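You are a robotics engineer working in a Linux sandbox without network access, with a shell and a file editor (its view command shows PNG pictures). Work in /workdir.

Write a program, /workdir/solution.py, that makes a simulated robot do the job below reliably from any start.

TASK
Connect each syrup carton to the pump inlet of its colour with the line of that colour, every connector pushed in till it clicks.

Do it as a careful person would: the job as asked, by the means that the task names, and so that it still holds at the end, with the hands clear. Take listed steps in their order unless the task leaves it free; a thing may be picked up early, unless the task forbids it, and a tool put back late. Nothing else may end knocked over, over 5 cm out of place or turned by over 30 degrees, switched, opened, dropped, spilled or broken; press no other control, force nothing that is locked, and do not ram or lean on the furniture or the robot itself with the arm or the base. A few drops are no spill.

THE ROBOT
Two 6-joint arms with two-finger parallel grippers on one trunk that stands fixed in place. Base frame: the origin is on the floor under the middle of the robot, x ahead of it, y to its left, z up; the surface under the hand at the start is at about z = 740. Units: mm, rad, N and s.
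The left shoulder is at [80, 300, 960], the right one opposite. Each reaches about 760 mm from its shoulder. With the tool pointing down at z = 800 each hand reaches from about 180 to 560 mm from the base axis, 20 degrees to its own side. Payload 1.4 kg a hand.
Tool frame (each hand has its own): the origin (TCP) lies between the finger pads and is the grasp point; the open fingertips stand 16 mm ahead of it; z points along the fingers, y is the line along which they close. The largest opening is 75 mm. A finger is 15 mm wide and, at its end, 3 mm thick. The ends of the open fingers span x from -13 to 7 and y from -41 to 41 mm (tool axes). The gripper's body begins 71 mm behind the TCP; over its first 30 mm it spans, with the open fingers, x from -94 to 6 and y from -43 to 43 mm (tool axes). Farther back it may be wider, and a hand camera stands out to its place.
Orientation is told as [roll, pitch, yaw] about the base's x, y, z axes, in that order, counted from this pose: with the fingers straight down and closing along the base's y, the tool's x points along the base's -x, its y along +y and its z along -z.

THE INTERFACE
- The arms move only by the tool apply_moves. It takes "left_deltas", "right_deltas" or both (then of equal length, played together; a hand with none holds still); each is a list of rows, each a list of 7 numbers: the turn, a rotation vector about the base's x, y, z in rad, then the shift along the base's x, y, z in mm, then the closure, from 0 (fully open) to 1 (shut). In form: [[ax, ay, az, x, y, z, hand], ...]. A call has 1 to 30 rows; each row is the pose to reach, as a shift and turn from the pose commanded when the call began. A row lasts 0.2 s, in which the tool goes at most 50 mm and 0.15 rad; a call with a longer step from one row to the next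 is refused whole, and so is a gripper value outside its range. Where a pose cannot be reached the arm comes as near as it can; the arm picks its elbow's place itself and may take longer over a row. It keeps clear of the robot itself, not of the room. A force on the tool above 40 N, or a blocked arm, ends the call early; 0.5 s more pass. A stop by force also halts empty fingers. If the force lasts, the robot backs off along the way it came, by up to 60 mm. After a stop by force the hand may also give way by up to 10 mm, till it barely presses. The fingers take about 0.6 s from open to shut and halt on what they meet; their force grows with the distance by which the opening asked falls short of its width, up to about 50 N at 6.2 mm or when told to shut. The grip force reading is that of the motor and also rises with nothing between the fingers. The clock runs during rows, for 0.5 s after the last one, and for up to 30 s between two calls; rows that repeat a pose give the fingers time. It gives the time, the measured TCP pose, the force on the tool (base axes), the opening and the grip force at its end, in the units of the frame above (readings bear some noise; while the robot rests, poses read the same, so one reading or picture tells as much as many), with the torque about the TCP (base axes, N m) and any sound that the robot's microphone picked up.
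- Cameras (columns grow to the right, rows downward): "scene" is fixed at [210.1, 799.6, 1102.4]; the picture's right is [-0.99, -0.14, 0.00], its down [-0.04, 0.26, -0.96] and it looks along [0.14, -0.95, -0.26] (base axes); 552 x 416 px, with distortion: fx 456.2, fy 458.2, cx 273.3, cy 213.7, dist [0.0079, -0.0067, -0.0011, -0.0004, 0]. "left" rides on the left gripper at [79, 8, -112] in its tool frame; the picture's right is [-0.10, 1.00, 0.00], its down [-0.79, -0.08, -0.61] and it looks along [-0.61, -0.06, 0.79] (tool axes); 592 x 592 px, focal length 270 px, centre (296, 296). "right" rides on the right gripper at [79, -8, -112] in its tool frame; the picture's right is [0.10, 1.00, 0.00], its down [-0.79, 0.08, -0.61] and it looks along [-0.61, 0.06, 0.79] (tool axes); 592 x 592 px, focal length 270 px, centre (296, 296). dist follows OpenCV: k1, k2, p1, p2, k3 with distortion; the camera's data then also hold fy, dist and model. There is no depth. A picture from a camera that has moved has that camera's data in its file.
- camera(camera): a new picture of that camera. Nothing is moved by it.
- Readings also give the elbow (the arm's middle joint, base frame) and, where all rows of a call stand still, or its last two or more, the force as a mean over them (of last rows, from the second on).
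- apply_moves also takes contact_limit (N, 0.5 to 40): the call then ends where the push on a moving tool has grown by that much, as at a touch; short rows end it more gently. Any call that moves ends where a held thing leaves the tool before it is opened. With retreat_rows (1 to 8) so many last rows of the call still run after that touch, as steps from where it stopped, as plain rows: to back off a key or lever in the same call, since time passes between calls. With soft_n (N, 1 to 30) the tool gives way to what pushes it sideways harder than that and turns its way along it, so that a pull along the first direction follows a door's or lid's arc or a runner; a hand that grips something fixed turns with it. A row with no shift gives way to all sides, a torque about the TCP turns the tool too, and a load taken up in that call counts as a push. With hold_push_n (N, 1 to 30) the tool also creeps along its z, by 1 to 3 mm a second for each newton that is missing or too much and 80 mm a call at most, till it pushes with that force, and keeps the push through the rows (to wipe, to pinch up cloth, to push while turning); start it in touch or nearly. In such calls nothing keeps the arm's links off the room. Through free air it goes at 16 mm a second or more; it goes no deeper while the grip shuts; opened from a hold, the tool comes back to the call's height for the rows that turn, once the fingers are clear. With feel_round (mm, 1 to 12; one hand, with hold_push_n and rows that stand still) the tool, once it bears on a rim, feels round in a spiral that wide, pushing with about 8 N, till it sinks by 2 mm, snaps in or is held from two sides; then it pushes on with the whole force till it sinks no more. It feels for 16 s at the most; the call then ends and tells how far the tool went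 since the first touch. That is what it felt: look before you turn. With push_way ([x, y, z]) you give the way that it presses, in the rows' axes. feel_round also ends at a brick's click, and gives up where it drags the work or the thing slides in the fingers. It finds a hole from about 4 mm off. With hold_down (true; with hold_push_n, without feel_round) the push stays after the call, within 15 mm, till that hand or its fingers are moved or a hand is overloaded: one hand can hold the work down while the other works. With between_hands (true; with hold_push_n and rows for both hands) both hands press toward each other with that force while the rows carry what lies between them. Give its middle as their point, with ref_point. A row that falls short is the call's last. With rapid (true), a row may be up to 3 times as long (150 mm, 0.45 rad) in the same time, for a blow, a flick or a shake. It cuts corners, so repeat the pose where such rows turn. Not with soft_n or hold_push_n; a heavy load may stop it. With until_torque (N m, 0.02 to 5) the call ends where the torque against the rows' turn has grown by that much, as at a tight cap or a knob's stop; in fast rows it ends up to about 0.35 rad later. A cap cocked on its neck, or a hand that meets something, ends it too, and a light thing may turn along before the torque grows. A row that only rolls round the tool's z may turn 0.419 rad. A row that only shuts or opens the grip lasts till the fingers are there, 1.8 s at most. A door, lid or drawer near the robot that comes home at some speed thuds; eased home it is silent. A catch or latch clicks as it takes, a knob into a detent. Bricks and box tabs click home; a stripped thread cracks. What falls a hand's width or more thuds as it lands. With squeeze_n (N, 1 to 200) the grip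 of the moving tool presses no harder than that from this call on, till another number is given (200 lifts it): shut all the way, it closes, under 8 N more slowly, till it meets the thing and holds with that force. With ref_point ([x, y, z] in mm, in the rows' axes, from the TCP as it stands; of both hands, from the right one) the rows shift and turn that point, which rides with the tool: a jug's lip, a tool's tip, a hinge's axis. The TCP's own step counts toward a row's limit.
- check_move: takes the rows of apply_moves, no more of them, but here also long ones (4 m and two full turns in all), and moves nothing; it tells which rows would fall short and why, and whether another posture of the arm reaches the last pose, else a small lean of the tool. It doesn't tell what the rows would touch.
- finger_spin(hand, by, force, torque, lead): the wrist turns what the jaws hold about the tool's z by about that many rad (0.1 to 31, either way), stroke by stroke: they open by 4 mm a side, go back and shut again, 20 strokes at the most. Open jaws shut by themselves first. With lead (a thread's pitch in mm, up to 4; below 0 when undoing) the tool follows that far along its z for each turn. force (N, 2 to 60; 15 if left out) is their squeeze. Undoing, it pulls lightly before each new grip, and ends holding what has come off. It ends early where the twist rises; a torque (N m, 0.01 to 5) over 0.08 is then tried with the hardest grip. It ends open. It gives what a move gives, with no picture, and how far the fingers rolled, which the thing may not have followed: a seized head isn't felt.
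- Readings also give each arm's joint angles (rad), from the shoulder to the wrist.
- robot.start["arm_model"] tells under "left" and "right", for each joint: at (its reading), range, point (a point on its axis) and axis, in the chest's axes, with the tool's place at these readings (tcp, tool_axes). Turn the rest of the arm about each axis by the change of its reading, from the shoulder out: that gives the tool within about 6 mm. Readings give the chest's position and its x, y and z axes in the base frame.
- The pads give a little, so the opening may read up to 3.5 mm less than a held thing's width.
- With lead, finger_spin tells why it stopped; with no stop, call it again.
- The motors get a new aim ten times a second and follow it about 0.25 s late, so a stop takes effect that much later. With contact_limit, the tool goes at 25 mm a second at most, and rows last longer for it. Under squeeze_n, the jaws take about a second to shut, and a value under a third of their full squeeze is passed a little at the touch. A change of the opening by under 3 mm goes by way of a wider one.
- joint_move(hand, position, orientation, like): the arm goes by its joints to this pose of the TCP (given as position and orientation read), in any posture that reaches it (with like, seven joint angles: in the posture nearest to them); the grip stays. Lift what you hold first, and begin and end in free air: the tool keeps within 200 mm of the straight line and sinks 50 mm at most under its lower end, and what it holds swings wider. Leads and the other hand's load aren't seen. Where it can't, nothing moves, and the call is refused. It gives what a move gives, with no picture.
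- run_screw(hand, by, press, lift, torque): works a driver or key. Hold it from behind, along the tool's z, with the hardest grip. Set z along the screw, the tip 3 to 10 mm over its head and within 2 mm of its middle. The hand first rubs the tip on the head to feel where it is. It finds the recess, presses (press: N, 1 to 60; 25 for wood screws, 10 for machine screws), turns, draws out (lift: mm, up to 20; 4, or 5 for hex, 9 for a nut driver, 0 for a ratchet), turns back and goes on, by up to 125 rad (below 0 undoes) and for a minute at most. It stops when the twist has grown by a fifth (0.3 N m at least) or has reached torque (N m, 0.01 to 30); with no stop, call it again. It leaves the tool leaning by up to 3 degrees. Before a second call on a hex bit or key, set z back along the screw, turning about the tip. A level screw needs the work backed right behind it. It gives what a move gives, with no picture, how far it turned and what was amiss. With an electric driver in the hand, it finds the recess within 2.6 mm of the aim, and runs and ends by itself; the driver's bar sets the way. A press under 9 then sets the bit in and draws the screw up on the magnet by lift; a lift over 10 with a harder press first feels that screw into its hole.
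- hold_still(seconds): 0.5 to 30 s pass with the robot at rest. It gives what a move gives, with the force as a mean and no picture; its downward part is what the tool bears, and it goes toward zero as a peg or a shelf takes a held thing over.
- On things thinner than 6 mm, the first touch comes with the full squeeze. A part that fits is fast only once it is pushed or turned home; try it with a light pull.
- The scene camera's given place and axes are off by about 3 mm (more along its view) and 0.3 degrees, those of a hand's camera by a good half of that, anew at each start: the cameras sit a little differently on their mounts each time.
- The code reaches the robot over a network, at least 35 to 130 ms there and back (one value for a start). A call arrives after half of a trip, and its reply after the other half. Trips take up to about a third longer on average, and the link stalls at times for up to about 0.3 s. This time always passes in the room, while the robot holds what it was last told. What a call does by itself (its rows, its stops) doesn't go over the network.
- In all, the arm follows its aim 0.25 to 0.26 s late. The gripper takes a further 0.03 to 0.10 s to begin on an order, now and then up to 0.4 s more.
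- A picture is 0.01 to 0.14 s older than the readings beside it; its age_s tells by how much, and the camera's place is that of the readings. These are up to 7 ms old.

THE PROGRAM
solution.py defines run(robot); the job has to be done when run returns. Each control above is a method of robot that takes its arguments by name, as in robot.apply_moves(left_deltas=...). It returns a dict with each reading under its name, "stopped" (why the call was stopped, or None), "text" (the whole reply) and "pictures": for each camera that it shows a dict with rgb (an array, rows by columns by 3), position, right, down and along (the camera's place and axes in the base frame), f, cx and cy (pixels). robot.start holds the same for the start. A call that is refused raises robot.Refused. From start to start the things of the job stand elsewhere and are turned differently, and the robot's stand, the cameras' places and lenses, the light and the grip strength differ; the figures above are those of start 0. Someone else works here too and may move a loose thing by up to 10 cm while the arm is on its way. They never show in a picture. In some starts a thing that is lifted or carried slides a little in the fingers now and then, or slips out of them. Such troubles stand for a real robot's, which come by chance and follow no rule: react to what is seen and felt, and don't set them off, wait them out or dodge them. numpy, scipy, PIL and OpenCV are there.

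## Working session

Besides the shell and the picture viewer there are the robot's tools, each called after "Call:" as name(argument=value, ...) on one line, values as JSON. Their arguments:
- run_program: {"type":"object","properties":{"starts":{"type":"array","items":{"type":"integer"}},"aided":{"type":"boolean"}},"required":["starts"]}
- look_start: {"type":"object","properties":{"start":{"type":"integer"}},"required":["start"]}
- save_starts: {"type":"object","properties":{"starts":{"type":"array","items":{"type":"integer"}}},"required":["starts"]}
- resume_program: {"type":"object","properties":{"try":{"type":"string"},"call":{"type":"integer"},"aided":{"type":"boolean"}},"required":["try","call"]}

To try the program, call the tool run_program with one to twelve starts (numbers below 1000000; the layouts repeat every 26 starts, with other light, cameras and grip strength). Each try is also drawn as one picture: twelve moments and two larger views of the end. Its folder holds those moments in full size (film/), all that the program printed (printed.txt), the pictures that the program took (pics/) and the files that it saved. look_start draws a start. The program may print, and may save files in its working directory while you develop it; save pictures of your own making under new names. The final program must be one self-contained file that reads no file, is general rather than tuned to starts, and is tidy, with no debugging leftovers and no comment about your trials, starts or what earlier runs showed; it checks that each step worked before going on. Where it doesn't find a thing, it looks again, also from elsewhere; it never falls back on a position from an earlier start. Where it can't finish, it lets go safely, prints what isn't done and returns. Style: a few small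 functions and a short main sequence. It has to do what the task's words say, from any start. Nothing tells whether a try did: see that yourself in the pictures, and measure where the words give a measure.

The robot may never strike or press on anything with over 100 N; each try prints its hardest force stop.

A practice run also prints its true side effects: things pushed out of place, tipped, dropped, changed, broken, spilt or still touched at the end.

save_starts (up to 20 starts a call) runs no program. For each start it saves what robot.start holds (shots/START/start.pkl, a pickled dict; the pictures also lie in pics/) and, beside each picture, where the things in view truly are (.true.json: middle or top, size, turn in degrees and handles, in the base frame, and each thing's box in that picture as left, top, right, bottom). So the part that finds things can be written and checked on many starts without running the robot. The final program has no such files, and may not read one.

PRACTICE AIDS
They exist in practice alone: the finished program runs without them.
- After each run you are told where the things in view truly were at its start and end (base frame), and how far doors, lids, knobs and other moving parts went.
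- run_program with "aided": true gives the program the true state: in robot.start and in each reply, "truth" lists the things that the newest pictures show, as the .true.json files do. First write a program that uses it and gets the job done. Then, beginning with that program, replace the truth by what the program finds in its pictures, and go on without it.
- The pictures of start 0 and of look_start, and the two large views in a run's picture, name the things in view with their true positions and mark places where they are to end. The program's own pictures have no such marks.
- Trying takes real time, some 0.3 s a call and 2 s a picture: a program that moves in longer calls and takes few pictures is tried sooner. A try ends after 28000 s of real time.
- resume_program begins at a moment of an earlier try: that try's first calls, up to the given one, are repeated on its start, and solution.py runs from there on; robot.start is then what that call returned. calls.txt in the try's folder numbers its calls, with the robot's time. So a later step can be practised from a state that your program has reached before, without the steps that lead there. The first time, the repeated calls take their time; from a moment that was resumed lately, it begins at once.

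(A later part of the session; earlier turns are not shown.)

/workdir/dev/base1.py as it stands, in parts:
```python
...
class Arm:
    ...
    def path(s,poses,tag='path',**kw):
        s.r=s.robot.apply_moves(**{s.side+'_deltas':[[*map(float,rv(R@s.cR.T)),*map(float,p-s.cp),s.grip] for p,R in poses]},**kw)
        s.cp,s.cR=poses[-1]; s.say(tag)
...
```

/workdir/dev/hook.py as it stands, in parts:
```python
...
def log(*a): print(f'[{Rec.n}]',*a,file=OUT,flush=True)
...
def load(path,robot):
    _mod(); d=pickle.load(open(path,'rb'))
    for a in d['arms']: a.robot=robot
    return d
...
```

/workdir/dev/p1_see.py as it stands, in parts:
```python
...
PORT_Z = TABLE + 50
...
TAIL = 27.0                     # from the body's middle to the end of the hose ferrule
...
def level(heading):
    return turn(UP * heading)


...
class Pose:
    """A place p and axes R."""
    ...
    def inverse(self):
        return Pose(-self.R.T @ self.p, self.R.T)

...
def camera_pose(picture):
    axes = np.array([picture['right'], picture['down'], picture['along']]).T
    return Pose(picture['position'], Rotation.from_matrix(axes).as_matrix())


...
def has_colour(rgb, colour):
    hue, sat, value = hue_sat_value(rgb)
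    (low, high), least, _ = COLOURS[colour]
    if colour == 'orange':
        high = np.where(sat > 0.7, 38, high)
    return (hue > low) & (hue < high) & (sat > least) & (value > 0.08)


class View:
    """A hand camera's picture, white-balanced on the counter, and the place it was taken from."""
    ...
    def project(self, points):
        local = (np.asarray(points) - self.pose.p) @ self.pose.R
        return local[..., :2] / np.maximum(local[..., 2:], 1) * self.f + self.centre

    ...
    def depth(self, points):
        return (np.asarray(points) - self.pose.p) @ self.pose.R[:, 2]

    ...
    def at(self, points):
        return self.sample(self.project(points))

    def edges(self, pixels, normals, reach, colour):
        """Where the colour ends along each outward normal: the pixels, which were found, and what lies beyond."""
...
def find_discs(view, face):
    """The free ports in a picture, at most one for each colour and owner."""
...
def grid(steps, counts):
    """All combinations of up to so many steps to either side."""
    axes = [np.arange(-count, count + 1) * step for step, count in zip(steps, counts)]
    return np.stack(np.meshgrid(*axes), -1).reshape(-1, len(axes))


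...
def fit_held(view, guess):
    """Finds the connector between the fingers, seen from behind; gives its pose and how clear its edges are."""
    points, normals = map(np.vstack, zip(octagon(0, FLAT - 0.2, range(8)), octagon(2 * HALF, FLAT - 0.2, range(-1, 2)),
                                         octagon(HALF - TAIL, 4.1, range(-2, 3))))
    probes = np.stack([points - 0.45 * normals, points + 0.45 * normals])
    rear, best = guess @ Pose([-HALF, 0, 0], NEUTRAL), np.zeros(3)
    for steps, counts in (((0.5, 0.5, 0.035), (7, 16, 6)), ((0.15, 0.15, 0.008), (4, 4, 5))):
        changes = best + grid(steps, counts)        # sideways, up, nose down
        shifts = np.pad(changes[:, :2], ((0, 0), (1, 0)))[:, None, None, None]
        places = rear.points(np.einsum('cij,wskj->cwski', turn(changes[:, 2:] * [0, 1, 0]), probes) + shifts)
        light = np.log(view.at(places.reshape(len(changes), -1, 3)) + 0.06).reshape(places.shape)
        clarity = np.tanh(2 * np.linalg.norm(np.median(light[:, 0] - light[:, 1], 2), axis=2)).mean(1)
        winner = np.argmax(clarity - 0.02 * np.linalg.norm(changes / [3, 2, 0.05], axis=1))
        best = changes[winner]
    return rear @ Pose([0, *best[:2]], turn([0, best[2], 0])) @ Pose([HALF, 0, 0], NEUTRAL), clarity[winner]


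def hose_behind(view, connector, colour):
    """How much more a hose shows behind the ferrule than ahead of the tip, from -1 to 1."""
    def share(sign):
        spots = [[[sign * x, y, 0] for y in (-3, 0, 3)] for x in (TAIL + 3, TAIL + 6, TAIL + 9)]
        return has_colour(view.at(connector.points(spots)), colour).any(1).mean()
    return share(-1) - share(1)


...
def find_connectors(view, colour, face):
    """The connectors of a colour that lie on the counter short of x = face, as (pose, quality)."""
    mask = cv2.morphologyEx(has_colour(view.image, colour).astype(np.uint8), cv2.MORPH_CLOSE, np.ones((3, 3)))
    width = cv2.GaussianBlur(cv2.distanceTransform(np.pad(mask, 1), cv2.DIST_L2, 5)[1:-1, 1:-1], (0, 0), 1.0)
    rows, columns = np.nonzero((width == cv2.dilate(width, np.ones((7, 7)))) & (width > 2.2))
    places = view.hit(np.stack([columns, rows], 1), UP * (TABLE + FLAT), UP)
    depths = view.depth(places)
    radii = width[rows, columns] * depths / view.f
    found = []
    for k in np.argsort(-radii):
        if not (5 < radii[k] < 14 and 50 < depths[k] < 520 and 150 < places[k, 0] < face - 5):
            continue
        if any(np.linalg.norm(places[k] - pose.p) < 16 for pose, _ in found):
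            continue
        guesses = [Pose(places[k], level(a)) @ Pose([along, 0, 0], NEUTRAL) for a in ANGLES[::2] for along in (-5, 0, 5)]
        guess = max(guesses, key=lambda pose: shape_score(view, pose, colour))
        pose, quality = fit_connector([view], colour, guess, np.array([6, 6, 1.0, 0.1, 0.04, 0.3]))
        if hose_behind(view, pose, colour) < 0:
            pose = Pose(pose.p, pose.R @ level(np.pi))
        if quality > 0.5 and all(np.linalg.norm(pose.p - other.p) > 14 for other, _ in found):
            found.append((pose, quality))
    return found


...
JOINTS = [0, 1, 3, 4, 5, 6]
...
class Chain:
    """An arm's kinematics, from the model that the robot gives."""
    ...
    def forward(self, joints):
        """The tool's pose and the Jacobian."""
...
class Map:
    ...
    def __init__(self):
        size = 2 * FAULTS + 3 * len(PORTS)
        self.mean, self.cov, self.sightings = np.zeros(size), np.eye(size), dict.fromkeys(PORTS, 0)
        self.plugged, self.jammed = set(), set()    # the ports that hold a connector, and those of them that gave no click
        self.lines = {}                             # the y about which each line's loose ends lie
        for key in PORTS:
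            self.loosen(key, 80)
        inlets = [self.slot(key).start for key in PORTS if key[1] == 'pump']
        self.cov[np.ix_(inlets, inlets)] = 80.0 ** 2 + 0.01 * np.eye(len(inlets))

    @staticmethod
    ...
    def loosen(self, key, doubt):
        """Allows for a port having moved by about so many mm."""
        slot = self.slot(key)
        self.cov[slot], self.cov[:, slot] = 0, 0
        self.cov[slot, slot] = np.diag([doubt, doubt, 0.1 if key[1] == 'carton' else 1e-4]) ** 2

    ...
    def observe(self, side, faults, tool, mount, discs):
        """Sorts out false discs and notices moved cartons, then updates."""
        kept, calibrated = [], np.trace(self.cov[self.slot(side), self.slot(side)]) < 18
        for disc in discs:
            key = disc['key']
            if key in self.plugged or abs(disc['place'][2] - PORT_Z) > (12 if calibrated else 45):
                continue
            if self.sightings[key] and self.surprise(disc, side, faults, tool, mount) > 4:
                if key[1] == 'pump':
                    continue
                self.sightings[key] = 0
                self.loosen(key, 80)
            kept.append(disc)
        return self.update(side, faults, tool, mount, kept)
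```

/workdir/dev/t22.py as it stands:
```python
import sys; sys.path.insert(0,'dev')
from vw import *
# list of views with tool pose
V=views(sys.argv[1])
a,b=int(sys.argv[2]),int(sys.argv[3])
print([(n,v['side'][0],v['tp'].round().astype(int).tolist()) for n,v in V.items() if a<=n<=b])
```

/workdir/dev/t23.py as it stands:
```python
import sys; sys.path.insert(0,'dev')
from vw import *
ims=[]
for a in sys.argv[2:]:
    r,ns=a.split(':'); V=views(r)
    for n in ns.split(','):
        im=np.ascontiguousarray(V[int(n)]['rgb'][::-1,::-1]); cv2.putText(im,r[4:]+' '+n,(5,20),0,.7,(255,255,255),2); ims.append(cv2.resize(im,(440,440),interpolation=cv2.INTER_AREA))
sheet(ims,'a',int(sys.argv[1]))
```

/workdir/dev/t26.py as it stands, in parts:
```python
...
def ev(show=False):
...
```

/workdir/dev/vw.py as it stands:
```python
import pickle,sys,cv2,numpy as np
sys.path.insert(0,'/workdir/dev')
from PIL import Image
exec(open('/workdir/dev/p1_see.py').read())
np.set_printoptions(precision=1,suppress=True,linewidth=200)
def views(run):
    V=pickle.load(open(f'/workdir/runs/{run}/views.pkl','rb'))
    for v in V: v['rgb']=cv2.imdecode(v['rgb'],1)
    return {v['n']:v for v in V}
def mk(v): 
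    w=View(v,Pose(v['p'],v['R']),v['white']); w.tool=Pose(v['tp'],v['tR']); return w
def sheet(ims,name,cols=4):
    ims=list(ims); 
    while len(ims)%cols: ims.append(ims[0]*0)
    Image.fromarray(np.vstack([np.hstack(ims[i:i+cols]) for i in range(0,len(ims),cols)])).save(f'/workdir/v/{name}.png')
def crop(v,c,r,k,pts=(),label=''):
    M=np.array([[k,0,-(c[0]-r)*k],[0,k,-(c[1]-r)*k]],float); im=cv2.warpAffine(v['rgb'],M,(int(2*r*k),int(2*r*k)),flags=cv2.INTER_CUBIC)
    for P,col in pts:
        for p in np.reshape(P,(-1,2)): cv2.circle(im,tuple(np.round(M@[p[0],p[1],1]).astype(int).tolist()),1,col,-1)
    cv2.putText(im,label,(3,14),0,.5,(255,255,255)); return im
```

View /workdir/v/a.png

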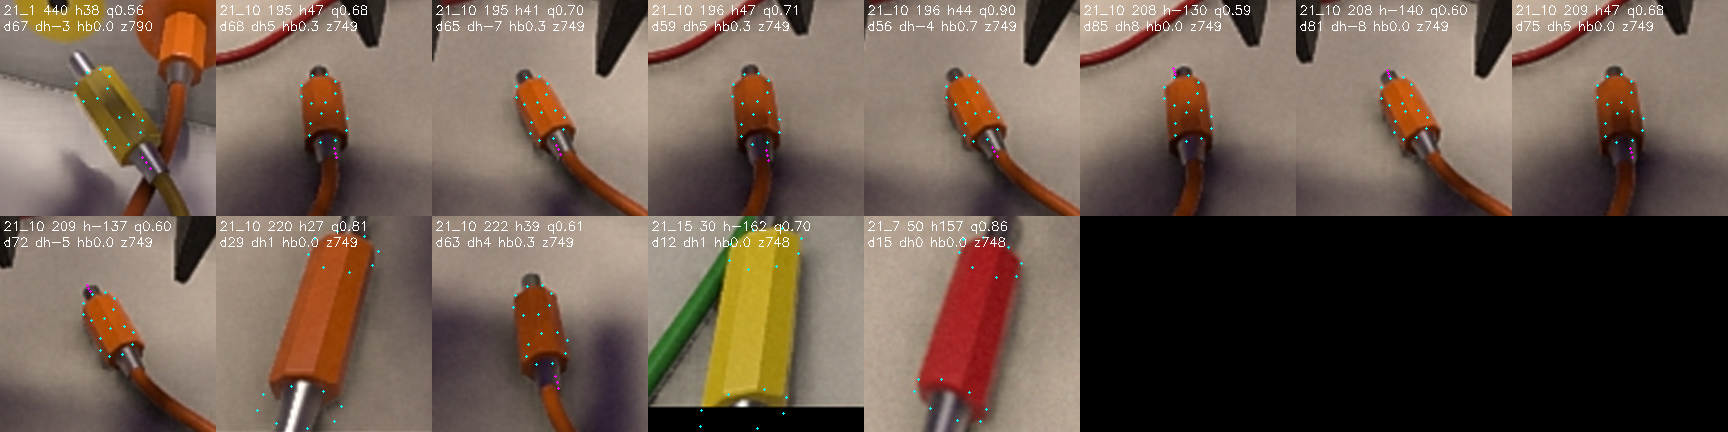

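```bash
cd /workdir; awk -F'[][]' '$2>=183 && $2<=225' runs/021_start10/dev.txt | grep -vE "settle" | cut -c1-260;  python3 dev/t22.py 021_start10 183 225; python3 - <<'E'
import pickle
L=pickle.load(open('/workdir/runs/021_start10/log.pkl','rb'))
for n in (193,194,195,196,208): r=L[n][3]; print(n,L[n][1],r['right_position'],r['right_joint angles'],r['left_position'],[t['centre'] for t in r.get('truth',[]) if t['name']=='orange connector'])
E
```

```text
[184]   prefit [ 2.4 -0.7 -1.3] -1 0.7
[189]   shut [ 0.8 -0.3 -0.4 -0.1 -0.6  0.1] t=281 p=[447.4  83.4 756.7] F=[-1.3  1.7  5.5] op=15.6
[191] hang t=288 p=[ 411.2  348.9 1122.7] F=[-5.  -1.4 -7.6] op=15.6
[193]   found orange [([353.0, 193.0], 43, 0.52), ([398.0, 144.0], 47, 0.58)]
[195]   found orange [([411.0, 259.0], 47, 0.68), ([463.0, 198.0], 41, 0.7)]
[196]   found orange [([404.0, 253.0], 47, 0.71), ([455.0, 192.0], 44, 0.9)]
[199]   squared [ 6.4 -3.7  9.4 -0.2 -1.7 -1.9] t=302 p=[528.8 -98.  814.4] F=[-8.9 -0.2  3.1] op=56.4
[202] square ('orange', 'carton') [ -1.4 -91.4] -2.3 -> [ -0.6 -93.3] -0.6 [([602.0, -95.0, 820.0], -2.0)]
[202] fetch ('orange', 'carton') right 0.84 True [-88.5 111.  748.9] 44
[204]   prefit [0. 0. 0.] 0 0.0
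[204] SETBACK the orange connector is not where it was seen
[206]   found orange [([354.0, 191.0], 44, 0.55), ([398.0, 143.0], 48, 0.55)]
[208]   found orange [([422.0, 273.0], -130, 0.59), ([475.0, 209.0], -140, 0.6)]
[209]   found orange [([415.0, 265.0], 47, 0.68), ([467.0, 203.0], -137, 0.6)]
[209] fetch ('orange', 'carton') right 0.84 True [-145.2   61.8  748.4] 48
[211]   prefit [8.1 5.4 0.4] 0 0.31
[216]   shut [ 0.5  2.2 -0.3  0.6  0.   0.7] t=323 p=[388.2 132.9 756.8] F=[-0.7  0.4  4.9] op=4.8
[218] SETBACK the orange connector was not gripped
[220]   found orange [([396.0, 138.0], 35, 0.66), ([353.0, 183.0], 27, 0.81)]
[222]   found orange [([461.0, 197.0], 39, 0.61), ([408.0, 256.0], 26, 0.53)]
[224]   found orange [([372.0, 212.0], 28, 1.0), ([419.0, 163.0], 36, 1.0)]
[224] fetch ('orange', 'carton') right 0.84 True [-124.4   82.1  748.8] 36
[(184, 'l', [444, 83, 813]), (193, 'r', [404, 150, 885]), (195, 'r', [319, 147, 884]), (196, 'r', [319, 147, 884]), (202, 'r', [424, -101, 860]), (204, 'r', [450, 176, 822]), (206, 'r', [417, 147, 893]), (208, 'r', [326, 148, 887]), (209, 'r', [326, 148, 887]), (211, 'r', [386, 128, 813]), (220, 'r', [413, 148, 886]), (222, 'r', [370, 154, 892]), (224, 'r', [372, 92, 885])]Traceback (most recent call last):
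  File "<stdin>", line 3, in <module>
KeyError: 'right_position'
```

```bash
cd /workdir; python3 - <<'E'
import pickle
L=pickle.load(open('/workdir/runs/021_start10/log.pkl','rb'))
for n in (192,194,205,207,219,221,223): r=L[n][3]; print(n,L[n][1],r['right_position'],r['right_orientation'],r['right_joint angles'],r['right_contact_force'],[t['centre'] for t in r.get('truth',[]) if t['name']=='orange connector'])
print(L[0][3]['arm_model']['right']['range'])
E
python3 dev/t23.py 4 021_start10:193,195,222,224
```

```text
192 apply_moves [400.6, 135.7, 879.0] [-0.026, -0.412, 0.386] [0.939, 1.143, 0.0, 0.471, 1.183, 1.806, 0.518] [0.5, -2.8, 0.3] [[360.0, 214.0, 749.0], [408.0, 162.0, 749.0]]
194 apply_moves [317.9, 133.2, 879.8] [-0.037, -0.416, 0.391] [1.077, 0.82, 0.0, 1.072, 0.946, 1.859, 0.649] [1.0, 0.4, -0.7] [[360.0, 214.0, 749.0], [408.0, 162.0, 749.0]]
205 apply_moves [411.4, 133.6, 886.5] [-0.014, -0.435, 0.361] [0.922, 1.157, 0.0, 0.417, 1.199, 1.808, 0.518] [0.3, -2.0, 0.2] [[360.0, 214.0, 749.0], [408.0, 162.0, 749.0]]
207 apply_moves [322.8, 134.0, 882.2] [-0.023, -0.427, 0.372] [1.07, 0.817, 0.0, 1.068, 0.935, 1.859, 0.656] [-0.3, -0.4, 0.1] [[360.0, 214.0, 749.0], [408.0, 162.0, 749.0]]
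219 apply_moves [407.8, 133.8, 880.3] [-0.024, -0.424, 0.366] [0.929, 1.157, 0.0, 0.44, 1.19, 1.813, 0.524] [-1.8, -5.2, -0.8] [[362.0, 210.0, 749.0], [409.0, 162.0, 749.0]]
221 apply_moves [366.2, 140.4, 886.2] [-0.003, -0.445, 0.365] [1.0, 0.934, 0.0, 0.848, 0.997, 1.831, 0.586] [2.8, 3.3, 0.1] [[362.0, 210.0, 749.0], [409.0, 162.0, 749.0]]
223 apply_moves [367.6, 78.2, 879.1] [-0.028, -0.417, 0.332] [0.927, 0.717, 0.0, 1.253, 0.833, 1.824, 0.559] [5.7, 9.3, 1.2] [[362.0, 210.0, 749.0], [409.0, 162.0, 749.0]]
[[-2.58309, 3.01942], [-1.53589, 2.05949], [0.0, 0.0], [0.03491, 3.05433], [-1.53589, 1.53589], [0.03491, 3.10669], [-2.05949, 2.05949]]
```

View /workdir/v/a.png

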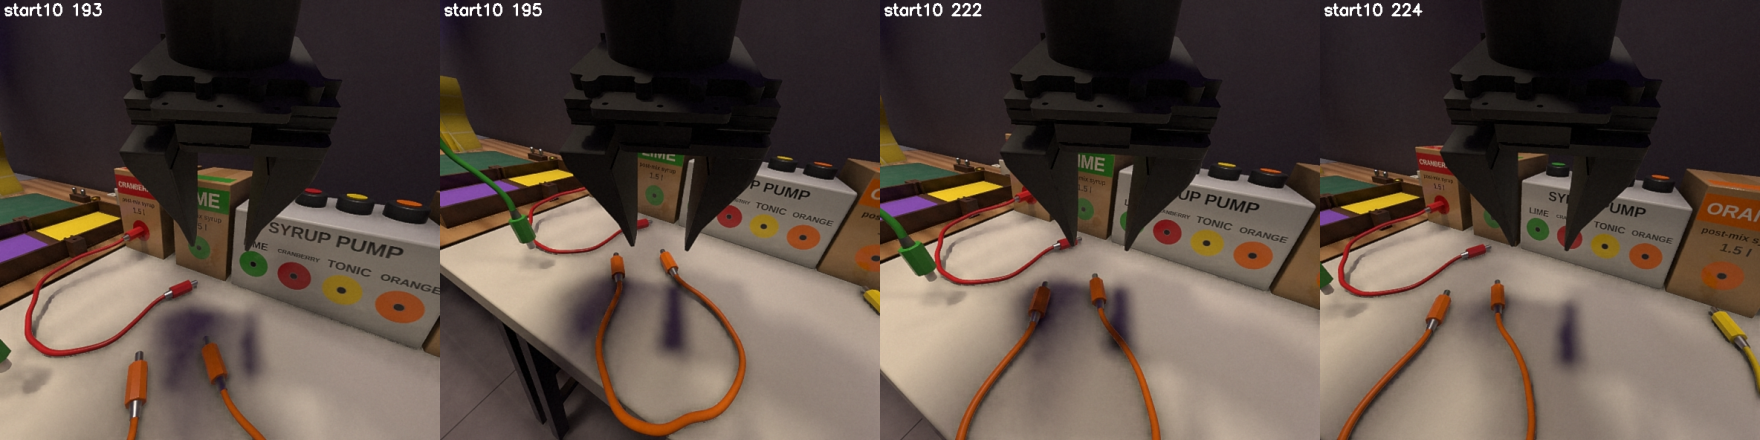

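```bash
cd /workdir; cat > dev/t34.py <<'E'
exec(open('/workdir/dev/vw.py').read())
V=views(sys.argv[1]); L=pickle.load(open(f'runs/{sys.argv[1]}/log.pkl','rb'))
for n in map(int,sys.argv[2:]):
    v=V[n]; w=mk(v); print(n,'cam',v['p'],'along',v['R'][:,2].round(2).tolist(),'face',round(v['face'],1),[(k['key'][0][:3]+k['key'][1][0],k['place']) for k in find_discs(w,v['face'])], {k:x for k,x in L[n][3].items() if k in('t','stopped')}, L[n-1][3]['t'])
E
python3 dev/t34.py 021_start10 193 195 196 222 224; ls runs/021_start10/pics | grep -E "^(193|195|224)"; python3 -c "
import json,glob
for f in sorted(glob.glob('/workdir/runs/021_start10/pics/19[35]*.json')): print(f,json.load(open(f)))" | cut -c1-420; grep -E "^ *(19[2-5])" runs/021_start10/calls.txt | cut -c1-200
```

```text
193 cam [293.9  97.7 948. ] along [0.82, 0.39, -0.42] face 543.4 [('grep', array([531.8, 153.5, 771.9])), ('redp', array([530.3,  97.2, 775.4])), ('yelp', array([531.3,  41.5, 777. ])), ('orap', array([529.8, -13.3, 780.5]))] {'stopped': None} 291.8
195 cam [209.1  95.  947.7] along [0.82, 0.39, -0.42] face 543.4 [('orap', array([551.8,  13.5, 807.1])), ('yelp', array([556.6,  69.1, 808.5])), ('grec', array([555.3, 275.5, 821.5]))] {'stopped': None} 293.5
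192 291.8 s apply_moves
193 291.9 s camera
194 293.5 s apply_moves
195 293.6 s cameraTraceback (most recent call last):
  File "/workdir/dev/t34.py", line 4, in <module>
    v=V[n]; w=mk(v); print(n,'cam',v['p'],'along',v['R'][:,2].round(2).tolist(),'face',round(v['face'],1),[(k['key'][0][:3]+k['key'][1][0],k['place']) for k in find_discs(w,v['face'])], {k:x for k,x in L[n][3].items() if k in('t','stopped')}, L[n-1][3]['t'])
                                                                                                                                                                                                                                                   ~~~~~~~~~^^^^^
KeyError: 't'
```

```bash
cd /workdir; cat > dev/t34.py <<'E'
exec(open('/workdir/dev/vw.py').read())
V=views(sys.argv[1]); L=pickle.load(open(f'runs/{sys.argv[1]}/log.pkl','rb'))
ch={s:Chain(L[0][3],s) for s in('left','right')}
for n in (map(int,sys.argv[2:]) if sys.argv[2:] else V):
    v=V[n]; w=mk(v); s=v['side']; k=n
    while s+'_joint angles' not in L[k][3]: k-=1
    q=np.array(L[k][3][s+'_joint angles'])[JOINTS]; T=ch[s].forward(q)[0]; e=w.tool-T
    D=find_discs(w,v['face'])
    print(n,s[0],np.round(q,2).tolist(),'err',np.r_[e[:3],np.degrees(e[3:])],'face',round(v['face'],1),[(k['key'][0][:3]+k['key'][1][0],*k['place'].round().astype(int).tolist()) for k in D][:3])
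E
python3 dev/t34.py 021_start10 $(python3 -c "
import sys; sys.path.insert(0,'/workdir/dev')
from vw import *
V=views('021_start10'); print(*[n for n,v in V.items() if v['side']=='right' and n<240])") | cut -c1-210
```

```text
10 r [0.29, -0.18, 2.15, 0.77, 1.69, 0.26] err [ 7.4  1.2  9.5  0.4 -4.5  0.3] face 540.5 [('orac', 520, -88, 789), ('yelc', 522, -215, 790), ('orap', 538, -7, 792)]
12 r [0.97, 0.57, 1.58, 0.85, 2.16, 1.2] err [ 2.  15.3  4.9  2.2 -3.4  0.5] face 542.4 [('orac', 516, -84, 792), ('yelc', 525, -212, 790), ('grec', 519, 252, 793)]
14 r [0.47, 0.12, 2.6, -0.32, 1.7, 0.13] err [ 7.3  6.5 14.   0.7 -4.4  0.5] face 543.3 [('orac', 523, -86, 790), ('yelc', 526, -212, 790), ('grec', 520, 245, 792)]
28 r [0.55, 0.36, 1.92, 0.36, 1.75, 0.3] err [ 7.7  8.6  9.9  1.1 -4.3  0.5] face 543.8 [('yelc', 526, -212, 790), ('orac', 542, -91, 790), ('yelp', 545, 54, 789)]
34 r [0.24, 0.21, 2.14, 0.28, 1.65, 0.16] err [10.1  5.1 10.7 -0.  -4.7  0.3] face 543.6 [('orac', 544, -90, 789), ('yelc', 544, -213, 790), ('orap', 542, -5, 791)]
36 r [0.4, 0.23, 1.97, 0.52, 1.69, 0.26] err [ 9.3  6.4  8.4  0.5 -4.4  0.4] face 543.4 [('yelc', 543, -212, 791), ('orap', 541, -5, 792), ('yelp', 547, 57, 788)]
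38 r [0.1, 0.3, 2.45, -0.3, 1.17, -0.36] err [10.   2.  13.  -0.7 -4.8  0.3] face 543.2 [('orac', 544, -89, 790), ('yelp', 548, 61, 789), ('redp', 548, 120, 789)]
50 r [0.13, 0.26, 2.36, -0.22, 1.66, 0.1] err [ 9.1  1.1 14.1 -0.6 -4.6  0.2] face 543.4 [('orac', 545, -89, 789), ('yelc', 544, -213, 790)]
53 r [0.27, 0.51, 2.3, -0.41, 1.76, 0.2] err [ 8.6  4.6 14.  -0.1 -4.5  0.2] face 543.4 [('orac', 544, -90, 790), ('orap', 542, -5, 790)]
64 r [0.48, 0.29, 1.89, 0.54, 1.7, 0.29] err [ 9.   7.3  8.5  0.7 -4.5  0.4] face 543.3 [('orac', 542, -91, 790), ('orap', 541, -5, 792), ('yelp', 546, 56, 788)]
66 r [0.45, 0.49, 2.15, -0.26, 1.74, 0.18] err [ 6.6  7.4 13.6  0.7 -4.3  0.3] face 543.2 [('orap', 541, -5, 790), ('yelp', 544, 54, 790), ('redp', 542, 109, 790)]
79 r [0.32, 0.2, 2.02, 0.52, 1.65, 0.21] err [ 9.8  5.9  8.1  0.2 -4.5  0.6] face 543.3 [('orac', 543, -91, 790), ('orap', 541, -5, 791), ('yelp', 545, 55, 789)]
81 r [0.44, 0.51, 2.11, -0.24, 1.65, 0.1] err [ 7.5  6.8 14.4  0.6 -4.6  0.1] face 543.3 [('orac', 543, -91, 790), ('orap', 542, -4, 790), ('yelp', 544, 54, 790)]
93 r [0.32, 0.19, 2.01, 0.52, 1.65, 0.21] err [ 9.7  5.5  7.7  0.1 -4.5  0.5] face 543.3 [('orac', 543, -91, 790), ('orap', 542, -4, 791), ('yelp', 546, 56, 788)]
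95 r [0.42, 0.51, 2.11, -0.24, 1.62, 0.08] err [ 7.8  7.1 14.9  0.6 -4.7  0.1] face 543.4 [('orac', 543, -91, 790), ('orap', 542, -4, 790), ('yelp', 544, 54, 790)]
193 r [0.94, 1.14, 0.47, 1.18, 1.81, 0.52] err [ 3.4 14.4  5.5  2.2 -3.5  0.6] face 543.4 [('grep', 532, 153, 772), ('redp', 530, 97, 775), ('yelp', 531, 42, 777)]
195 r [1.08, 0.82, 1.07, 0.95, 1.86, 0.65] err [ 1.7 14.9  4.9  2.6 -3.1  0.6] face 543.4 [('orap', 552, 13, 807), ('yelp', 557, 69, 808), ('grec', 555, 276, 821)]
196 r [1.08, 0.82, 1.07, 0.95, 1.86, 0.65] err [ 1.7 14.9  4.9  2.6 -3.1  0.6] face 543.4 [('orap', 551, 12, 804), ('yelp', 555, 67, 805), ('grec', 552, 273, 817)]
202 r [0.53, 0.37, 1.95, 0.37, 1.74, 0.3] err [ 8.3  8.5  8.8  1.  -4.3  0.6] face 543.6 [('redp', 543, 109, 790), ('orac', 542, -93, 790), ('yelp', 545, 54, 789)]
204 r [0.9, 0.97, 1.23, 0.19, 1.66, 0.11] err [ 5.4  9.8 10.7  2.  -3.8  0. ] face 543.5 [('grep', 543, 166, 790), ('grec', 542, 257, 790), ('redp', 543, 109, 790)]
206 r [0.92, 1.16, 0.42, 1.2, 1.81, 0.52] err [ 5.4 13.6  5.7  2.  -3.5  0.5] face 543.5 [('grec', 529, 243, 769), ('grep', 532, 152, 771), ('redp', 531, 96, 774)]
208 r [1.07, 0.82, 1.07, 0.94, 1.86, 0.66] err [ 3.4 14.1  5.   2.4 -3.2  0.6] face 543.5 [('orap', 555, 19, 812), ('yelp', 560, 75, 814), ('grec', 557, 281, 830)]
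209 r [1.07, 0.82, 1.07, 0.94, 1.86, 0.66] err [ 3.4 14.1  5.   2.4 -3.2  0.6] face 543.5 [('orap', 555, 17, 809), ('yelp', 558, 73, 811), ('grec', 555, 278, 826)]
211 r [0.92, 0.72, 1.74, -0.06, 1.61, 0.07] err [ 4.3 11.6 11.9  2.3 -3.8  0.3] face 543.5 [('grep', 544, 166, 790), ('redp', 544, 109, 790)]
220 r [0.93, 1.16, 0.44, 1.19, 1.81, 0.52] err [ 5.2 13.7  5.5  2.1 -3.5  0.6] face 543.5 [('grep', 531, 148, 766), ('redp', 530, 92, 770), ('yelp', 530, 37, 773)]
222 r [1.0, 0.93, 0.85, 1.0, 1.83, 0.59] err [ 4.1 14.   5.6  2.3 -3.3  0.6] face 543.5 [('orap', 555, 15, 810), ('yelp', 558, 70, 812), ('redp', 557, 127, 815)]
224 r [0.93, 0.72, 1.25, 0.83, 1.82, 0.56] err [ 4.7 13.4  5.7  2.1 -3.5  0.7] face 543.5 [('orac', 540, -91, 792), ('orap', 542, -4, 791), ('yelp', 545, 52, 789)]
226 r [0.96, 0.84, 1.52, 0.06, 1.8, 0.25] err [ 4.  10.  10.6  2.1 -3.6 -0. ] face 543.5 [('yelp', 543, 53, 790), ('redp', 543, 109, 790), ('grec', 543, 258, 790)]
236 r [0.68, 0.54, 1.91, 0.07, 2.06, 0.54] err [ 5.6  9.6 11.6  1.3 -4.   0.4] face 543.5 [('grep', 542, 164, 790), ('orap', 542, -4, 790), ('yelp', 544, 53, 790)]
239 r [0.58, 0.64, 2.01, -0.14, 1.97, 0.46] err [ 7.   8.6 12.7  1.1 -4.2  0.4] face 543.5 [('orap', 542, -5, 790), ('yelp', 544, 53, 790), ('redp', 543, 108, 790)]
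```

```bash
cd /workdir; cat > dev/t35.py <<'E'
exec(open('/workdir/dev/vw.py').read())
import json,glob
for run in sys.argv[1:]:
  V=views(run); L=pickle.load(open(f'runs/{run}/log.pkl','rb'))
  ch={s:Chain(L[0][3],s) for s in('left','right')}
  J=[json.load(open(f)) for f in sorted(glob.glob(f'runs/{run}/pics/*.json')) if 'true' not in f]
  M={s:None for s in ch}; print(run,len(J),len(V),list(J[5].keys()))
  for (n,v),j in zip(V.items(),J[3:]):
    s=v['side']; k=n
    while s+'_joint angles' not in L[k][3]: k-=1
    q=np.array(L[k][3][s+'_joint angles'])[JOINTS]; T=ch[s].forward(q)[0]; C=camera_pose(j)
    if M[s] is None: M[s]=T.inverse()@C
    e=C-T@M[s]; e=np.r_[e[:3],np.degrees(e[3:])]
    w=mk(v); z=[k['place'][2]-790 for k in find_discs(w,v['face'])]
    if abs(e).max()>1 or (z and abs(np.median(z))>3.5): print(n,s[0],np.round(q,2).tolist(),e,np.round(z),j.get('age_s'))
E
python3 dev/t35.py 021_start10 021_start19 021_start20 | cut -c1-200
```

```text
021_start10 145 142 ['position', 'right', 'down', 'along', 'f', 'cx', 'cy', 'age_s']
36 r [0.4, 0.23, 1.97, 0.52, 1.69, 0.26] [-1.1 -0.5  0.5 -0.1  0.3  0.2] [ 1.  2. -2. -0. -0.] 0.022
64 r [0.48, 0.29, 1.89, 0.54, 1.7, 0.29] [-1.  -0.6  0.6 -0.1  0.4  0.2] [ 0.  2. -2. -0.  1.  1.] 0.033
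93 r [0.32, 0.19, 2.01, 0.52, 1.65, 0.21] [-1.4 -0.6  0.4 -0.2  0.5  0.2] [-0.  1. -2.  1. -0.] 0.038
182 l [0.76, 0.46, 1.64, 0.59, 1.83, 0.38] [-1.8  0.6  0.2  0.3  0.4  0.1] [-0.  1.  0.] 0.04
193 r [0.94, 1.14, 0.47, 1.18, 1.81, 0.52] [ 0.2  0.   1.3  0.2 -0.   0.2] [-18. -15. -13. -10.] 0.03
195 r [1.08, 0.82, 1.07, 0.95, 1.86, 0.65] [-0.7 -1.3 -0.7 -0.2  0.3  0.1] [17. 18. 31.] 0.039
196 r [1.08, 0.82, 1.07, 0.95, 1.86, 0.65] [-2.  -3.4 -3.5 -0.9  0.6 -0.1] [14. 15. 27.] 0.041
206 r [0.92, 1.16, 0.42, 1.2, 1.81, 0.52] [ 0.1 -0.4  1.4  0.2  0.   0. ] [-21. -19. -16. -13. -10.] 0.036
208 r [1.07, 0.82, 1.07, 0.94, 1.86, 0.66] [-0.5 -1.7 -0.9 -0.4  0.3  0.1] [22. 24. 40.] 0.041
209 r [1.07, 0.82, 1.07, 0.94, 1.86, 0.66] [-1.8 -3.9 -3.8 -1.1  0.6 -0. ] [19. 21. 36.] 0.034
220 r [0.93, 1.16, 0.44, 1.19, 1.81, 0.52] [-0.7 -1.2 -0.5 -0.4  0.4  0.1] [-24. -20. -17. -13.] 0.043
222 r [1.0, 0.93, 0.85, 1.0, 1.83, 0.59] [-0.2 -0.8 -0.8 -0.   0.1  0.1] [20. 22. 25.] 0.035
255 l [0.18, 0.45, 2.4, -0.55, 1.75, 0.08] [-1.   0.4 -0.6  0.1  0.4  0.1] [-0. -0.  0.] 0.048
266 l [0.42, 0.18, 2.05, 0.43, 1.74, 0.21] [-1.2  0.1 -0.1  0.2  0.4 -0. ] [ 2. -1. -1.] 0.036
276 l [0.3, 0.26, 2.38, -0.3, 1.83, 0.16] [-1.4  0.3 -0.4  0.1  0.3  0.2] [ 1. -0.  0.] 0.024
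326 l [0.02, 0.35, 2.36, -0.34, 1.3, -0.35] [-0.2  1.3  0.1  0.2 -0.   0.1] [-1.] 0.037
341 l [0.14, 0.08, 2.15, 0.39, 1.67, 0.04] [-1.2  0.4  0.1  0.1  0.4  0. ] [-1. -0.] 0.025
359 l [0.1, 0.08, 2.15, 0.4, 1.64, 0.0] [-1.2  0.3 -0.   0.1  0.4  0.1] [-1.  0.] 0.04
376 l [-0.05, 0.27, 2.44, -0.08, 0.96, -0.81] [-0.7  1.7 -0.4  0.4 -0.   0.1] [-1.] 0.019
454 r [0.49, 0.28, 1.9, 0.53, 1.71, 0.3] [-1.  -0.8  0.5 -0.1  0.4  0.3] [-2.] 0.052
473 r [0.39, 0.2, 1.92, 0.59, 1.68, 0.25] [-1.1 -0.2  0.6 -0.   0.3  0.3] [-1.] 0.039
517 l [0.73, 0.45, 1.68, 0.57, 1.82, 0.35] [  32.7 -131.1  -48.9    5.3  -20.3   65.7] [-3.] 0.019
519 l [-0.37, -0.19, 1.95, 1.12, 1.52, -0.43] [ 108.1 -338.2 -132.5   -2.2  -13.5  -15.4] [] 0.03
522 r [0.6, 0.67, 1.98, -0.25, 1.22, -0.28] [-3.9  0.4 32.4 -0.9 -0.   0.9] [] 0.048
533 r [0.83, 0.87, 1.52, 0.19, 2.17, 0.64] [ -2.5 -41.8  46.2   1.3  -1.1   0.9] [0.] 0.05
536 r [0.79, 0.9, 1.4, 0.23, 2.13, 0.58] [-22.8   3.7 -14.   -0.4   0.2   0.8] [] 0.026
550 r [0.83, 0.9, 1.49, 0.18, 2.18, 0.63] [ -1.2 -44.5  50.4   1.2   0.4  -0.1] [-0.] 0.032
556 r [0.79, 0.89, 1.4, 0.22, 2.14, 0.58] [-21.7   4.6 -18.2  -0.3   0.3   0.3] [] 0.026
583 l [-0.38, -0.18, 1.92, 1.13, 1.52, -0.43] [ 102.4 -343.7 -133.2   -2.9  -13.7  -15.1] [] 0.047
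586 r [-0.39, -0.11, 1.86, 1.18, 1.45, -0.35] [  31.6  295.1 -135.9   -1.5  -10.9   13.2] [] 0.047
589 l [-0.38, -0.19, 1.93, 1.12, 1.52, -0.43] [  35.9 -258.9 -133.9   -2.2  -13.2  -10.5] [] 0.041
592 r [-0.4, -0.12, 1.86, 1.19, 1.45, -0.36] [  30.2  183.4 -135.6   -1.8  -10.5    6.8] [] 0.038
595 l [-0.37, -0.19, 1.92, 1.12, 1.52, -0.42] [  26.6 -143.5 -138.    -0.7  -11.5   -3.1] [] 0.024
598 r [-0.4, -0.12, 1.86, 1.19, 1.45, -0.38] [  28.    54.2 -136.4   -0.8   -9.5   -3.8] [] 0.028
601 l [-0.37, -0.19, 1.93, 1.11, 1.53, -0.41] [  23.6   -5.8 -134.4    0.4  -10.9    5.7] [] 0.049
604 r [-0.4, -0.14, 1.86, 1.2, 1.45, -0.36] [  32.7  -58.  -139.1    0.   -10.   -10. ] [] 0.033
607 l [-0.39, -0.21, 1.93, 1.12, 1.52, -0.42] [  33.2   54.1 -136.6    0.7   -9.8    8.8] [] 0.018
610 r [-0.4, -0.11, 1.86, 1.2, 1.45, -0.37] [ 106.9  216.4 -112.1   -1.2  -12.     8.7] [] 0.052
613 l [-0.04, 0.04, 2.11, 0.49, 1.61, -0.07] [   2.4 -213.1   -1.1   -1.2   -1.1  -13.1] [] 0.032
615 l [0.73, 0.44, 1.66, 0.57, 1.82, 0.37] [-11.  263.9  17.8   1.7   1.4  15.7] [] 0.033
617 l [-0.38, -0.18, 1.93, 1.12, 1.52, -0.42] [ 106.1 -343.8 -127.8   -3.   -13.8  -14.1] [] 0.043
620 r [-0.41, -0.12, 1.87, 1.21, 1.45, -0.38] [  39.8  299.2 -131.1   -1.4  -12.2   13.2] [] 0.037
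623 l [-0.36, -0.18, 1.92, 1.13, 1.53, -0.41] [  34.2 -258.2 -136.1   -2.6  -13.6  -10.1] [] 0.02
626 r [-0.4, -0.12, 1.85, 1.21, 1.45, -0.36] [  31.5  181.6 -135.7   -2.1  -10.6    6.8] [] 0.04
629 l [-0.37, -0.2, 1.93, 1.12, 1.52, -0.42] [  33.2 -141.8 -134.3   -1.   -13.    -2.5] [] 0.041
632 r [-0.39, -0.12, 1.84, 1.2, 1.44, -0.37] [  26.9   51.4 -139.3   -1.1   -9.5   -3.8] [] 0.044
635 l [-0.38, -0.18, 1.93, 1.11, 1.52, -0.43] [  25.3   -8.5 -133.1   -0.1  -10.9    6.6] [] 0.046
638 r [-0.39, -0.13, 1.85, 1.2, 1.45, -0.36] [  30.3  -58.1 -137.4   -0.3  -10.6   -9.8] [] 0.033
641 l [0.73, 0.43, 1.68, 0.57, 1.83, 0.37] [-74.8 396.6  -3.    1.8   3.1  24.6] [] 0.031
643 l [-0.37, -0.18, 1.93, 1.13, 1.52, -0.4] [ 104.5 -337.9 -130.1   -2.6  -14.1  -15.2] [] 0.019
646 r [-0.4, -0.12, 1.86, 1.2, 1.44, -0.36] [  37.5  296.4 -134.3   -2.3  -11.3   13.7] [] 0.037
649 l [-0.38, -0.18, 1.93, 1.12, 1.52, -0.42] [  37.9 -260.3 -132.6   -2.6  -13.7  -10.3] [] 0.043
652 r [-0.41, -0.12, 1.84, 1.21, 1.44, -0.38] [  31.7  188.4 -136.5   -1.8  -10.2    6.6] [] 0.03
655 l [-0.37, -0.19, 1.94, 1.11, 1.52, -0.41] [  34.5 -143.5 -134.1   -1.   -12.8   -3.3] [] 0.04
658 r [-0.38, -0.13, 1.86, 1.19, 1.45, -0.36] [  28.8   46.9 -134.    -0.9   -9.7   -3.6] [] 0.034
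661 l [-0.37, -0.19, 1.92, 1.12, 1.52, -0.42] [  26.1   -7.1 -137.1   -0.1  -10.9    6.8] [] 0.036
664 r [-0.41, -0.11, 1.84, 1.21, 1.45, -0.36] [  31.2  -57.2 -138.5   -1.1  -11.1   -9.6] [] 0.04
667 l [0.73, 0.43, 1.67, 0.57, 1.83, 0.38] [-76.5 400.   -3.1   2.    3.3  24.3] [] 0.035
669 l [-0.37, -0.18, 1.93, 1.12, 1.52, -0.41] [ 103.7 -341.8 -127.6   -3.2  -14.2  -14.2] [] 0.046
672 r [-0.42, -0.12, 1.85, 1.22, 1.44, -0.38] [  38.6  298.8 -133.8   -2.   -11.6   13.6] [] 0.027
675 l [-0.38, -0.19, 1.93, 1.12, 1.52, -0.42] [  38.3 -259.7 -135.7   -2.6  -14.   -10.3] [] 0.044
678 r [-0.4, -0.13, 1.87, 1.19, 1.45, -0.37] [  33.5  182.5 -136.5   -1.5  -10.     6.7] [] 0.03
681 l [-0.36, -0.19, 1.93, 1.11, 1.52, -0.41] [  27.3 -143.2 -135.9   -1.1  -12.    -2.9] [] 0.031
684 r [-0.39, -0.13, 1.85, 1.2, 1.44, -0.37] [  30.6   50.4 -136.1   -0.9   -9.1   -3.9] [] 0.034
687 l [-0.37, -0.19, 1.93, 1.12, 1.53, -0.42] [  27.4   -6.7 -134.4   -0.   -11.1    6.4] [] 0.037
690 r [-0.39, -0.13, 1.86, 1.2, 1.45, -0.36] [  32.   -57.2 -137.7   -0.3  -10.3   -9.8] [] 0.031
693 l [0.72, 0.44, 1.67, 0.57, 1.82, 0.37] [-79.8 398.5  -0.2   2.2   2.7  24.1] [] 0.043
695 l [-0.37, -0.18, 1.93, 1.12, 1.52, -0.42] [ 108.2 -342.2 -130.6   -3.3  -13.6  -14.4] [] 0.02
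698 r [-0.41, -0.13, 1.86, 1.21, 1.45, -0.36] [  42.2  297.2 -133.1   -1.5  -11.6   13.9] [] 0.028
701 l [-0.37, -0.18, 1.93, 1.12, 1.52, -0.42] [  32.3 -259.2 -133.6   -2.6  -14.1  -10.1] [] 0.021
704 r [-0.4, -0.12, 1.85, 1.2, 1.45, -0.36] [  31.7  181.5 -137.1   -1.8   -9.7    6.8] [] 0.032
707 l [-0.36, -0.18, 1.92, 1.12, 1.52, -0.41] [  29.9 -141.9 -137.2   -1.1  -12.3   -2.8] [] 0.042
710 r [-0.4, -0.12, 1.85, 1.21, 1.44, -0.38] [  26.9   50.9 -137.9   -1.6  -10.    -3.7] [] 0.032
713 l [-0.37, -0.19, 1.93, 1.12, 1.53, -0.42] [  26.8   -6.1 -132.7   -0.1  -11.5    6.2] [] 0.034
716 r [-0.39, -0.12, 1.86, 1.18, 1.45, -0.36] [  30.3  -57.2 -135.1   -0.4  -10.9  -10.6] [] 0.028
719 l [-0.38, -0.2, 1.92, 1.13, 1.52, -0.42] [  32.2   56.1 -133.     1.3  -10.5    9.4] [] 0.027
021_start19 127 124 ['position', 'right', 'down', 'along', 'f', 'cx', 'cy', 'age_s']
7 l [0.5, 0.11, 2.6, -0.43, 1.73, 0.12] [ 1.1  0.1  0.5  0.1  0.1 -0.5] [-0.  0. -0. -0. -0.] 0.043
14 r [0.49, 0.13, 2.58, -0.39, 1.7, 0.14] [ 1.4 -0.   0.1 -0.  -0.1  0.5] [ 4.  2.  0. -0. -0.] 0.04
34 r [0.02, -0.08, 2.43, 0.17, 1.56, 0.04] [-1.3 -0.6 -0.  -0.1  0.5  0.3] [ 1.  0.  0.  0.  0. -0.] 0.048
42 r [-0.22, -0.1, 2.31, 0.43, 1.48, -0.13] [-1.  -0.1  0.3 -0.   0.4  0.2] [ 0. -1.  0. -0.] 0.046
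44 r [-0.51, 0.17, 2.58, -0.32, 1.06, -0.49] [ 1.3 -0.7  0.4 -0.3 -0.1  0.3] [ 0.  0. -0. -0. -0.] 0.041
70 r [-0.12, -0.13, 2.33, 0.44, 1.51, -0.08] [-1.   0.2  0.2  0.   0.4  0. ] [ 0. -0. -0. -0.] 0.036
72 r [-0.2, 0.19, 2.58, -0.42, 1.27, -0.27] [ 1.1 -0.2  0.1 -0.2 -0.1  0.4] [ 0. -0. -0. -0.] 0.02
84 r [-0.33, -0.08, 2.29, 0.44, 1.45, -0.2] [-1.1  0.1  0.1  0.   0.4  0.3] [ 1. -1. -0.] 0.02
101 r [-0.18, 0.24, 2.52, -0.38, 1.22, -0.32] [ 1.2 -0.5  0.2 -0.2 -0.1  0.3] [ 0. -0. -0.  2. -0.] 0.047
150 l [0.69, 0.09, 2.1, 0.42, 1.83, 0.4] [-1.   0.9  0.3  0.3  0.6 -0.1] [ 0. -1. -1. -0. -1.  1.] 0.03
167 l [0.51, -0.04, 2.24, 0.42, 1.76, 0.3] [-1.3  0.9 -0.2  0.2  0.7 -0.2] [-2.  1.  0. -0. -1.] 0.034
184 l [0.51, -0.04, 2.24, 0.43, 1.76, 0.3] [-1.5  1.   0.3  0.3  0.7 -0.2] [ 0.  0. -1. -2. -1.] 0.036
224 l [1.07, 0.83, 1.02, 0.85, 1.88, 0.61] [-0.3  1.   0.2  0.4  0.4 -0.1] [1. 0. 0.] 0.032
233 l [1.07, 0.82, 1.03, 0.85, 1.88, 0.6] [-0.8  1.2 -0.2  0.5  0.5 -0.1] [1. 0. 0.] 0.049
246 l [1.06, 0.84, 0.98, 0.86, 1.88, 0.6] [-1.   1.1 -0.4  0.6  0.5 -0.1] [ 1. -2.  0.  0.  1.] 0.033
254 l [1.06, 0.83, 1.0, 0.85, 1.88, 0.6] [-0.7  1.2 -0.1  0.4  0.5 -0. ] [ 1.  1. -2.  0.  0.] 0.045
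262 l [1.06, 0.81, 1.05, 0.83, 1.88, 0.6] [-1.1  1.   0.4  0.5  0.4 -0.1] [ 0. -0.  0.  1.] 0.019
263 l [1.06, 0.81, 1.05, 0.83, 1.88, 0.6] [-1.2  1.4  0.4  0.6  0.5 -0.1] [ 1. -0. -0.] 0.043
271 l [1.07, 0.82, 1.04, 0.83, 1.88, 0.6] [-0.4  1.2 -0.   0.5  0.5 -0.1] [ 1. -0.  0.] 0.048
292 r [0.1, -0.13, 2.58, -0.18, 1.64, 0.08] [-1.4 -0.5 -0.3 -0.2  0.7  0.2] [-0.  0.] 0.05
318 l [1.06, 0.84, 1.03, 0.84, 1.88, 0.6] [-0.4  0.2 -1.5  0.2  0.4  0. ] [1. 1. 1.] 0.037
350 r [0.31, 0.19, 2.61, -0.5, 1.4, -0.12] [ 1.  -0.2 -0.1 -0.2 -0.1  0.3] [0. 1.] 0.048
374 r [-0.07, 0.08, 2.72, -0.41, 1.16, -0.36] [ 1.1 -0.1  0.2 -0.2 -0.2  0.3] [-0. -0.  1.] 0.029
512 r [-0.13, 0.17, 2.54, -0.16, 0.94, -0.68] [ 1.4  0.1  0.  -0.2 -0.2  0.3] [] 0.05
021_start20 120 117 ['position', 'right', 'down', 'along', 'f', 'cx', 'cy', 'age_s']
5 l [1.0, 0.53, 1.62, 0.76, 2.18, 1.19] [-1.2  0.5 -0.4  0.1  0.2  0.1] [ 5.  1. -1. -0. -1.] 0.047
30 r [-0.02, 0.01, 2.2, 0.39, 1.59, -0.01] [-1.1 -0.1  0.   0.1  0.2  0.2] [ 2. -4. -0.  1. -0.] 0.046
220 l [0.95, 1.04, 0.61, 1.02, 1.81, 0.51] [-0.7  1.  -0.   0.3  0.3  0.1] [ 3. -0.  1.  0.] 0.018
295 r [0.35, 0.23, 2.44, -0.4, 1.85, 0.24] [-1.1 -0.5 -0.5 -0.1  0.3  0.1] [ 1. -1.  0.  0.] 0.022
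629 r [0.22, 0.06, 2.17, 0.39, 1.65, 0.13] [-1.1  0.2 -0.1 -0.   0.3  0.2] [-3. -2.] 0.042
640 r [-0.01, -0.01, 2.18, 0.47, 1.56, -0.01] [-1.1 -0.  -0.2  0.1  0.3  0.3] [-2. -0.] 0.021
664 r [0.18, 0.04, 2.18, 0.36, 1.63, 0.1] [-1.   0.  -0.2  0.   0.3  0.3] [-2. -1.] 0.021
```

```bash
cd /workdir; cp dev/p3_job.py dev/p3_021.py; cp dev/p1_see.py dev/p1_021.py
python3 - <<'E'
import re
p='/workdir/dev/p1_see.py'; s=open(p).read()
def rep(a,b):
    global s
    assert s.count(a)==1,(s.count(a),a); s=s.replace(a,b)
rep("probes = np.stack([points - 0.45 * normals, points + 0.45 * normals])","probes = np.stack([points - 0.6 * normals, points + 0.6 * normals])")
rep("""        clarity = np.tanh(2 * np.linalg.norm(np.median(light[:, 0] - light[:, 1], 2), axis=2)).mean(1)
        winner = np.argmax(clarity - 0.02 * np.linalg.norm(changes / [3, 2, 0.05], axis=1))
""","""        edges = np.tanh(1.6 * np.linalg.norm(np.median(light[:, 0] - light[:, 1], 2), axis=2))
        back, ahead = view.project(places[:, 0, [0, 9], 2])[..., 1].T
        edges[(ahead - back) * view.depth(rear.p) / view.f < 2.2, 8:11] = 0.3     # the rear edge must not count twice
        clarity = edges.mean(1)
        winner = np.argmax(clarity - 0.02 * np.linalg.norm(changes / [3, 2, 0.035], axis=1))
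""")
rep("""spots = [[[sign * x, y, 0] for y in (-3, 0, 3)] for x in (TAIL + 3, TAIL + 6, TAIL + 9)]""",
    """spots = [[[sign * (TAIL + x), y, 0] for y in (-5, -2.5, 0, 2.5, 5)] for x in (3, 6, 9, 12)]""")
rep("""        if hose_behind(view, pose, colour) < 0:
            pose = Pose(pose.p, pose.R @ level(np.pi))
        if quality > 0.5 and all(np.linalg.norm(pose.p - other.p) > 14 for other, _ in found):
            found.append((pose, quality))
    return found
""","""        hose = hose_behind(view, pose, colour)
        if hose + 0.3 * np.cos(pose.heading) < 0:
            pose = Pose(pose.p, pose.R @ level(np.pi))
        if quality > 0.5 and all(np.linalg.norm(pose.p - other.p) > 14 for other, _ in found):
            found.append((pose, quality - 0.3 * (abs(hose) < 0.3)))
    return found


def pieces(view, colour, other, middle):
    \"\"\"Into how many pieces a line is cut by another that lies over it, on the counter round a point.\"\"\"
    rgb = view.at(middle + grid((1, 1, 0), (130, 200, 0)).reshape(401, 261, 3))
    own, foreign = (cv2.morphologyEx(has_colour(rgb, name).astype(np.uint8), cv2.MORPH_OPEN, np.ones((2, 2)))
                    for name in (colour, other))
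    _, labels, stats, _ = cv2.connectedComponentsWithStats(own)
    met = np.unique(labels[(cv2.dilate(foreign, np.ones((9, 9))) & own) > 0])
    return int((stats[met, cv2.CC_STAT_AREA] > 40).sum())
""")
rep('''"""Sorts out false discs and notices moved cartons, then updates."""''','''"""Sorts out false discs, notices moved cartons and ports that have lost their connector, then updates."""''')
rep("if key in self.plugged or abs(disc['place'][2] - PORT_Z) > (12 if calibrated else 45):","if abs(disc['place'][2] - PORT_Z) > (12 if calibrated else 45):")
rep("""                self.loosen(key, 80)
            kept.append(disc)
""","""                self.loosen(key, 80)
            self.plugged.discard(key)
            kept.append(disc)
""")
open(p,'w').write(s)
E
cat > dev/t36.py <<'E'
exec(open('/workdir/dev/vw.py').read())
out=[]
for s in range(26):
    d=pickle.load(open(f'shots/{s}/start.pkl','rb')); o=[]
    for side in ('left','right'):
        p=d['pictures'][side]; v=View(p,camera_pose(p)); m=np.array([330,0,744.]); o.append((pieces(v,'orange','green',m),pieces(v,'green','orange',m)))
    if np.max(o): out.append((s,o))
print(out)
E
python3 dev/t36.py
cat > dev/t37.py <<'E'
exec(open('/workdir/dev/t26.py').read().split("if __name__")[0])
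fit_held2=lambda w,g,c: fit_held(w,g)
ev()
E
python3 dev/t37.py
```

```text
[(1, [(1, 3), (1, 3)]), (2, [(2, 2), (2, 2)]), (8, [(2, 1), (0, 0)]), (9, [(2, 2), (2, 3)]), (10, [(2, 2), (0, 0)]), (12, [(1, 2), (1, 3)]), (16, [(1, 1), (1, 1)]), (17, [(1, 1), (1, 1)]), (18, [(1, 1), (0, 0)]), (19, [(2, 1), (3, 1)])]
174 guess>2: 24  fit med 0.58  >1.5: 12 >2.5: 2 >4: 2 pitch med 0.69 >3: 2 low 5
```

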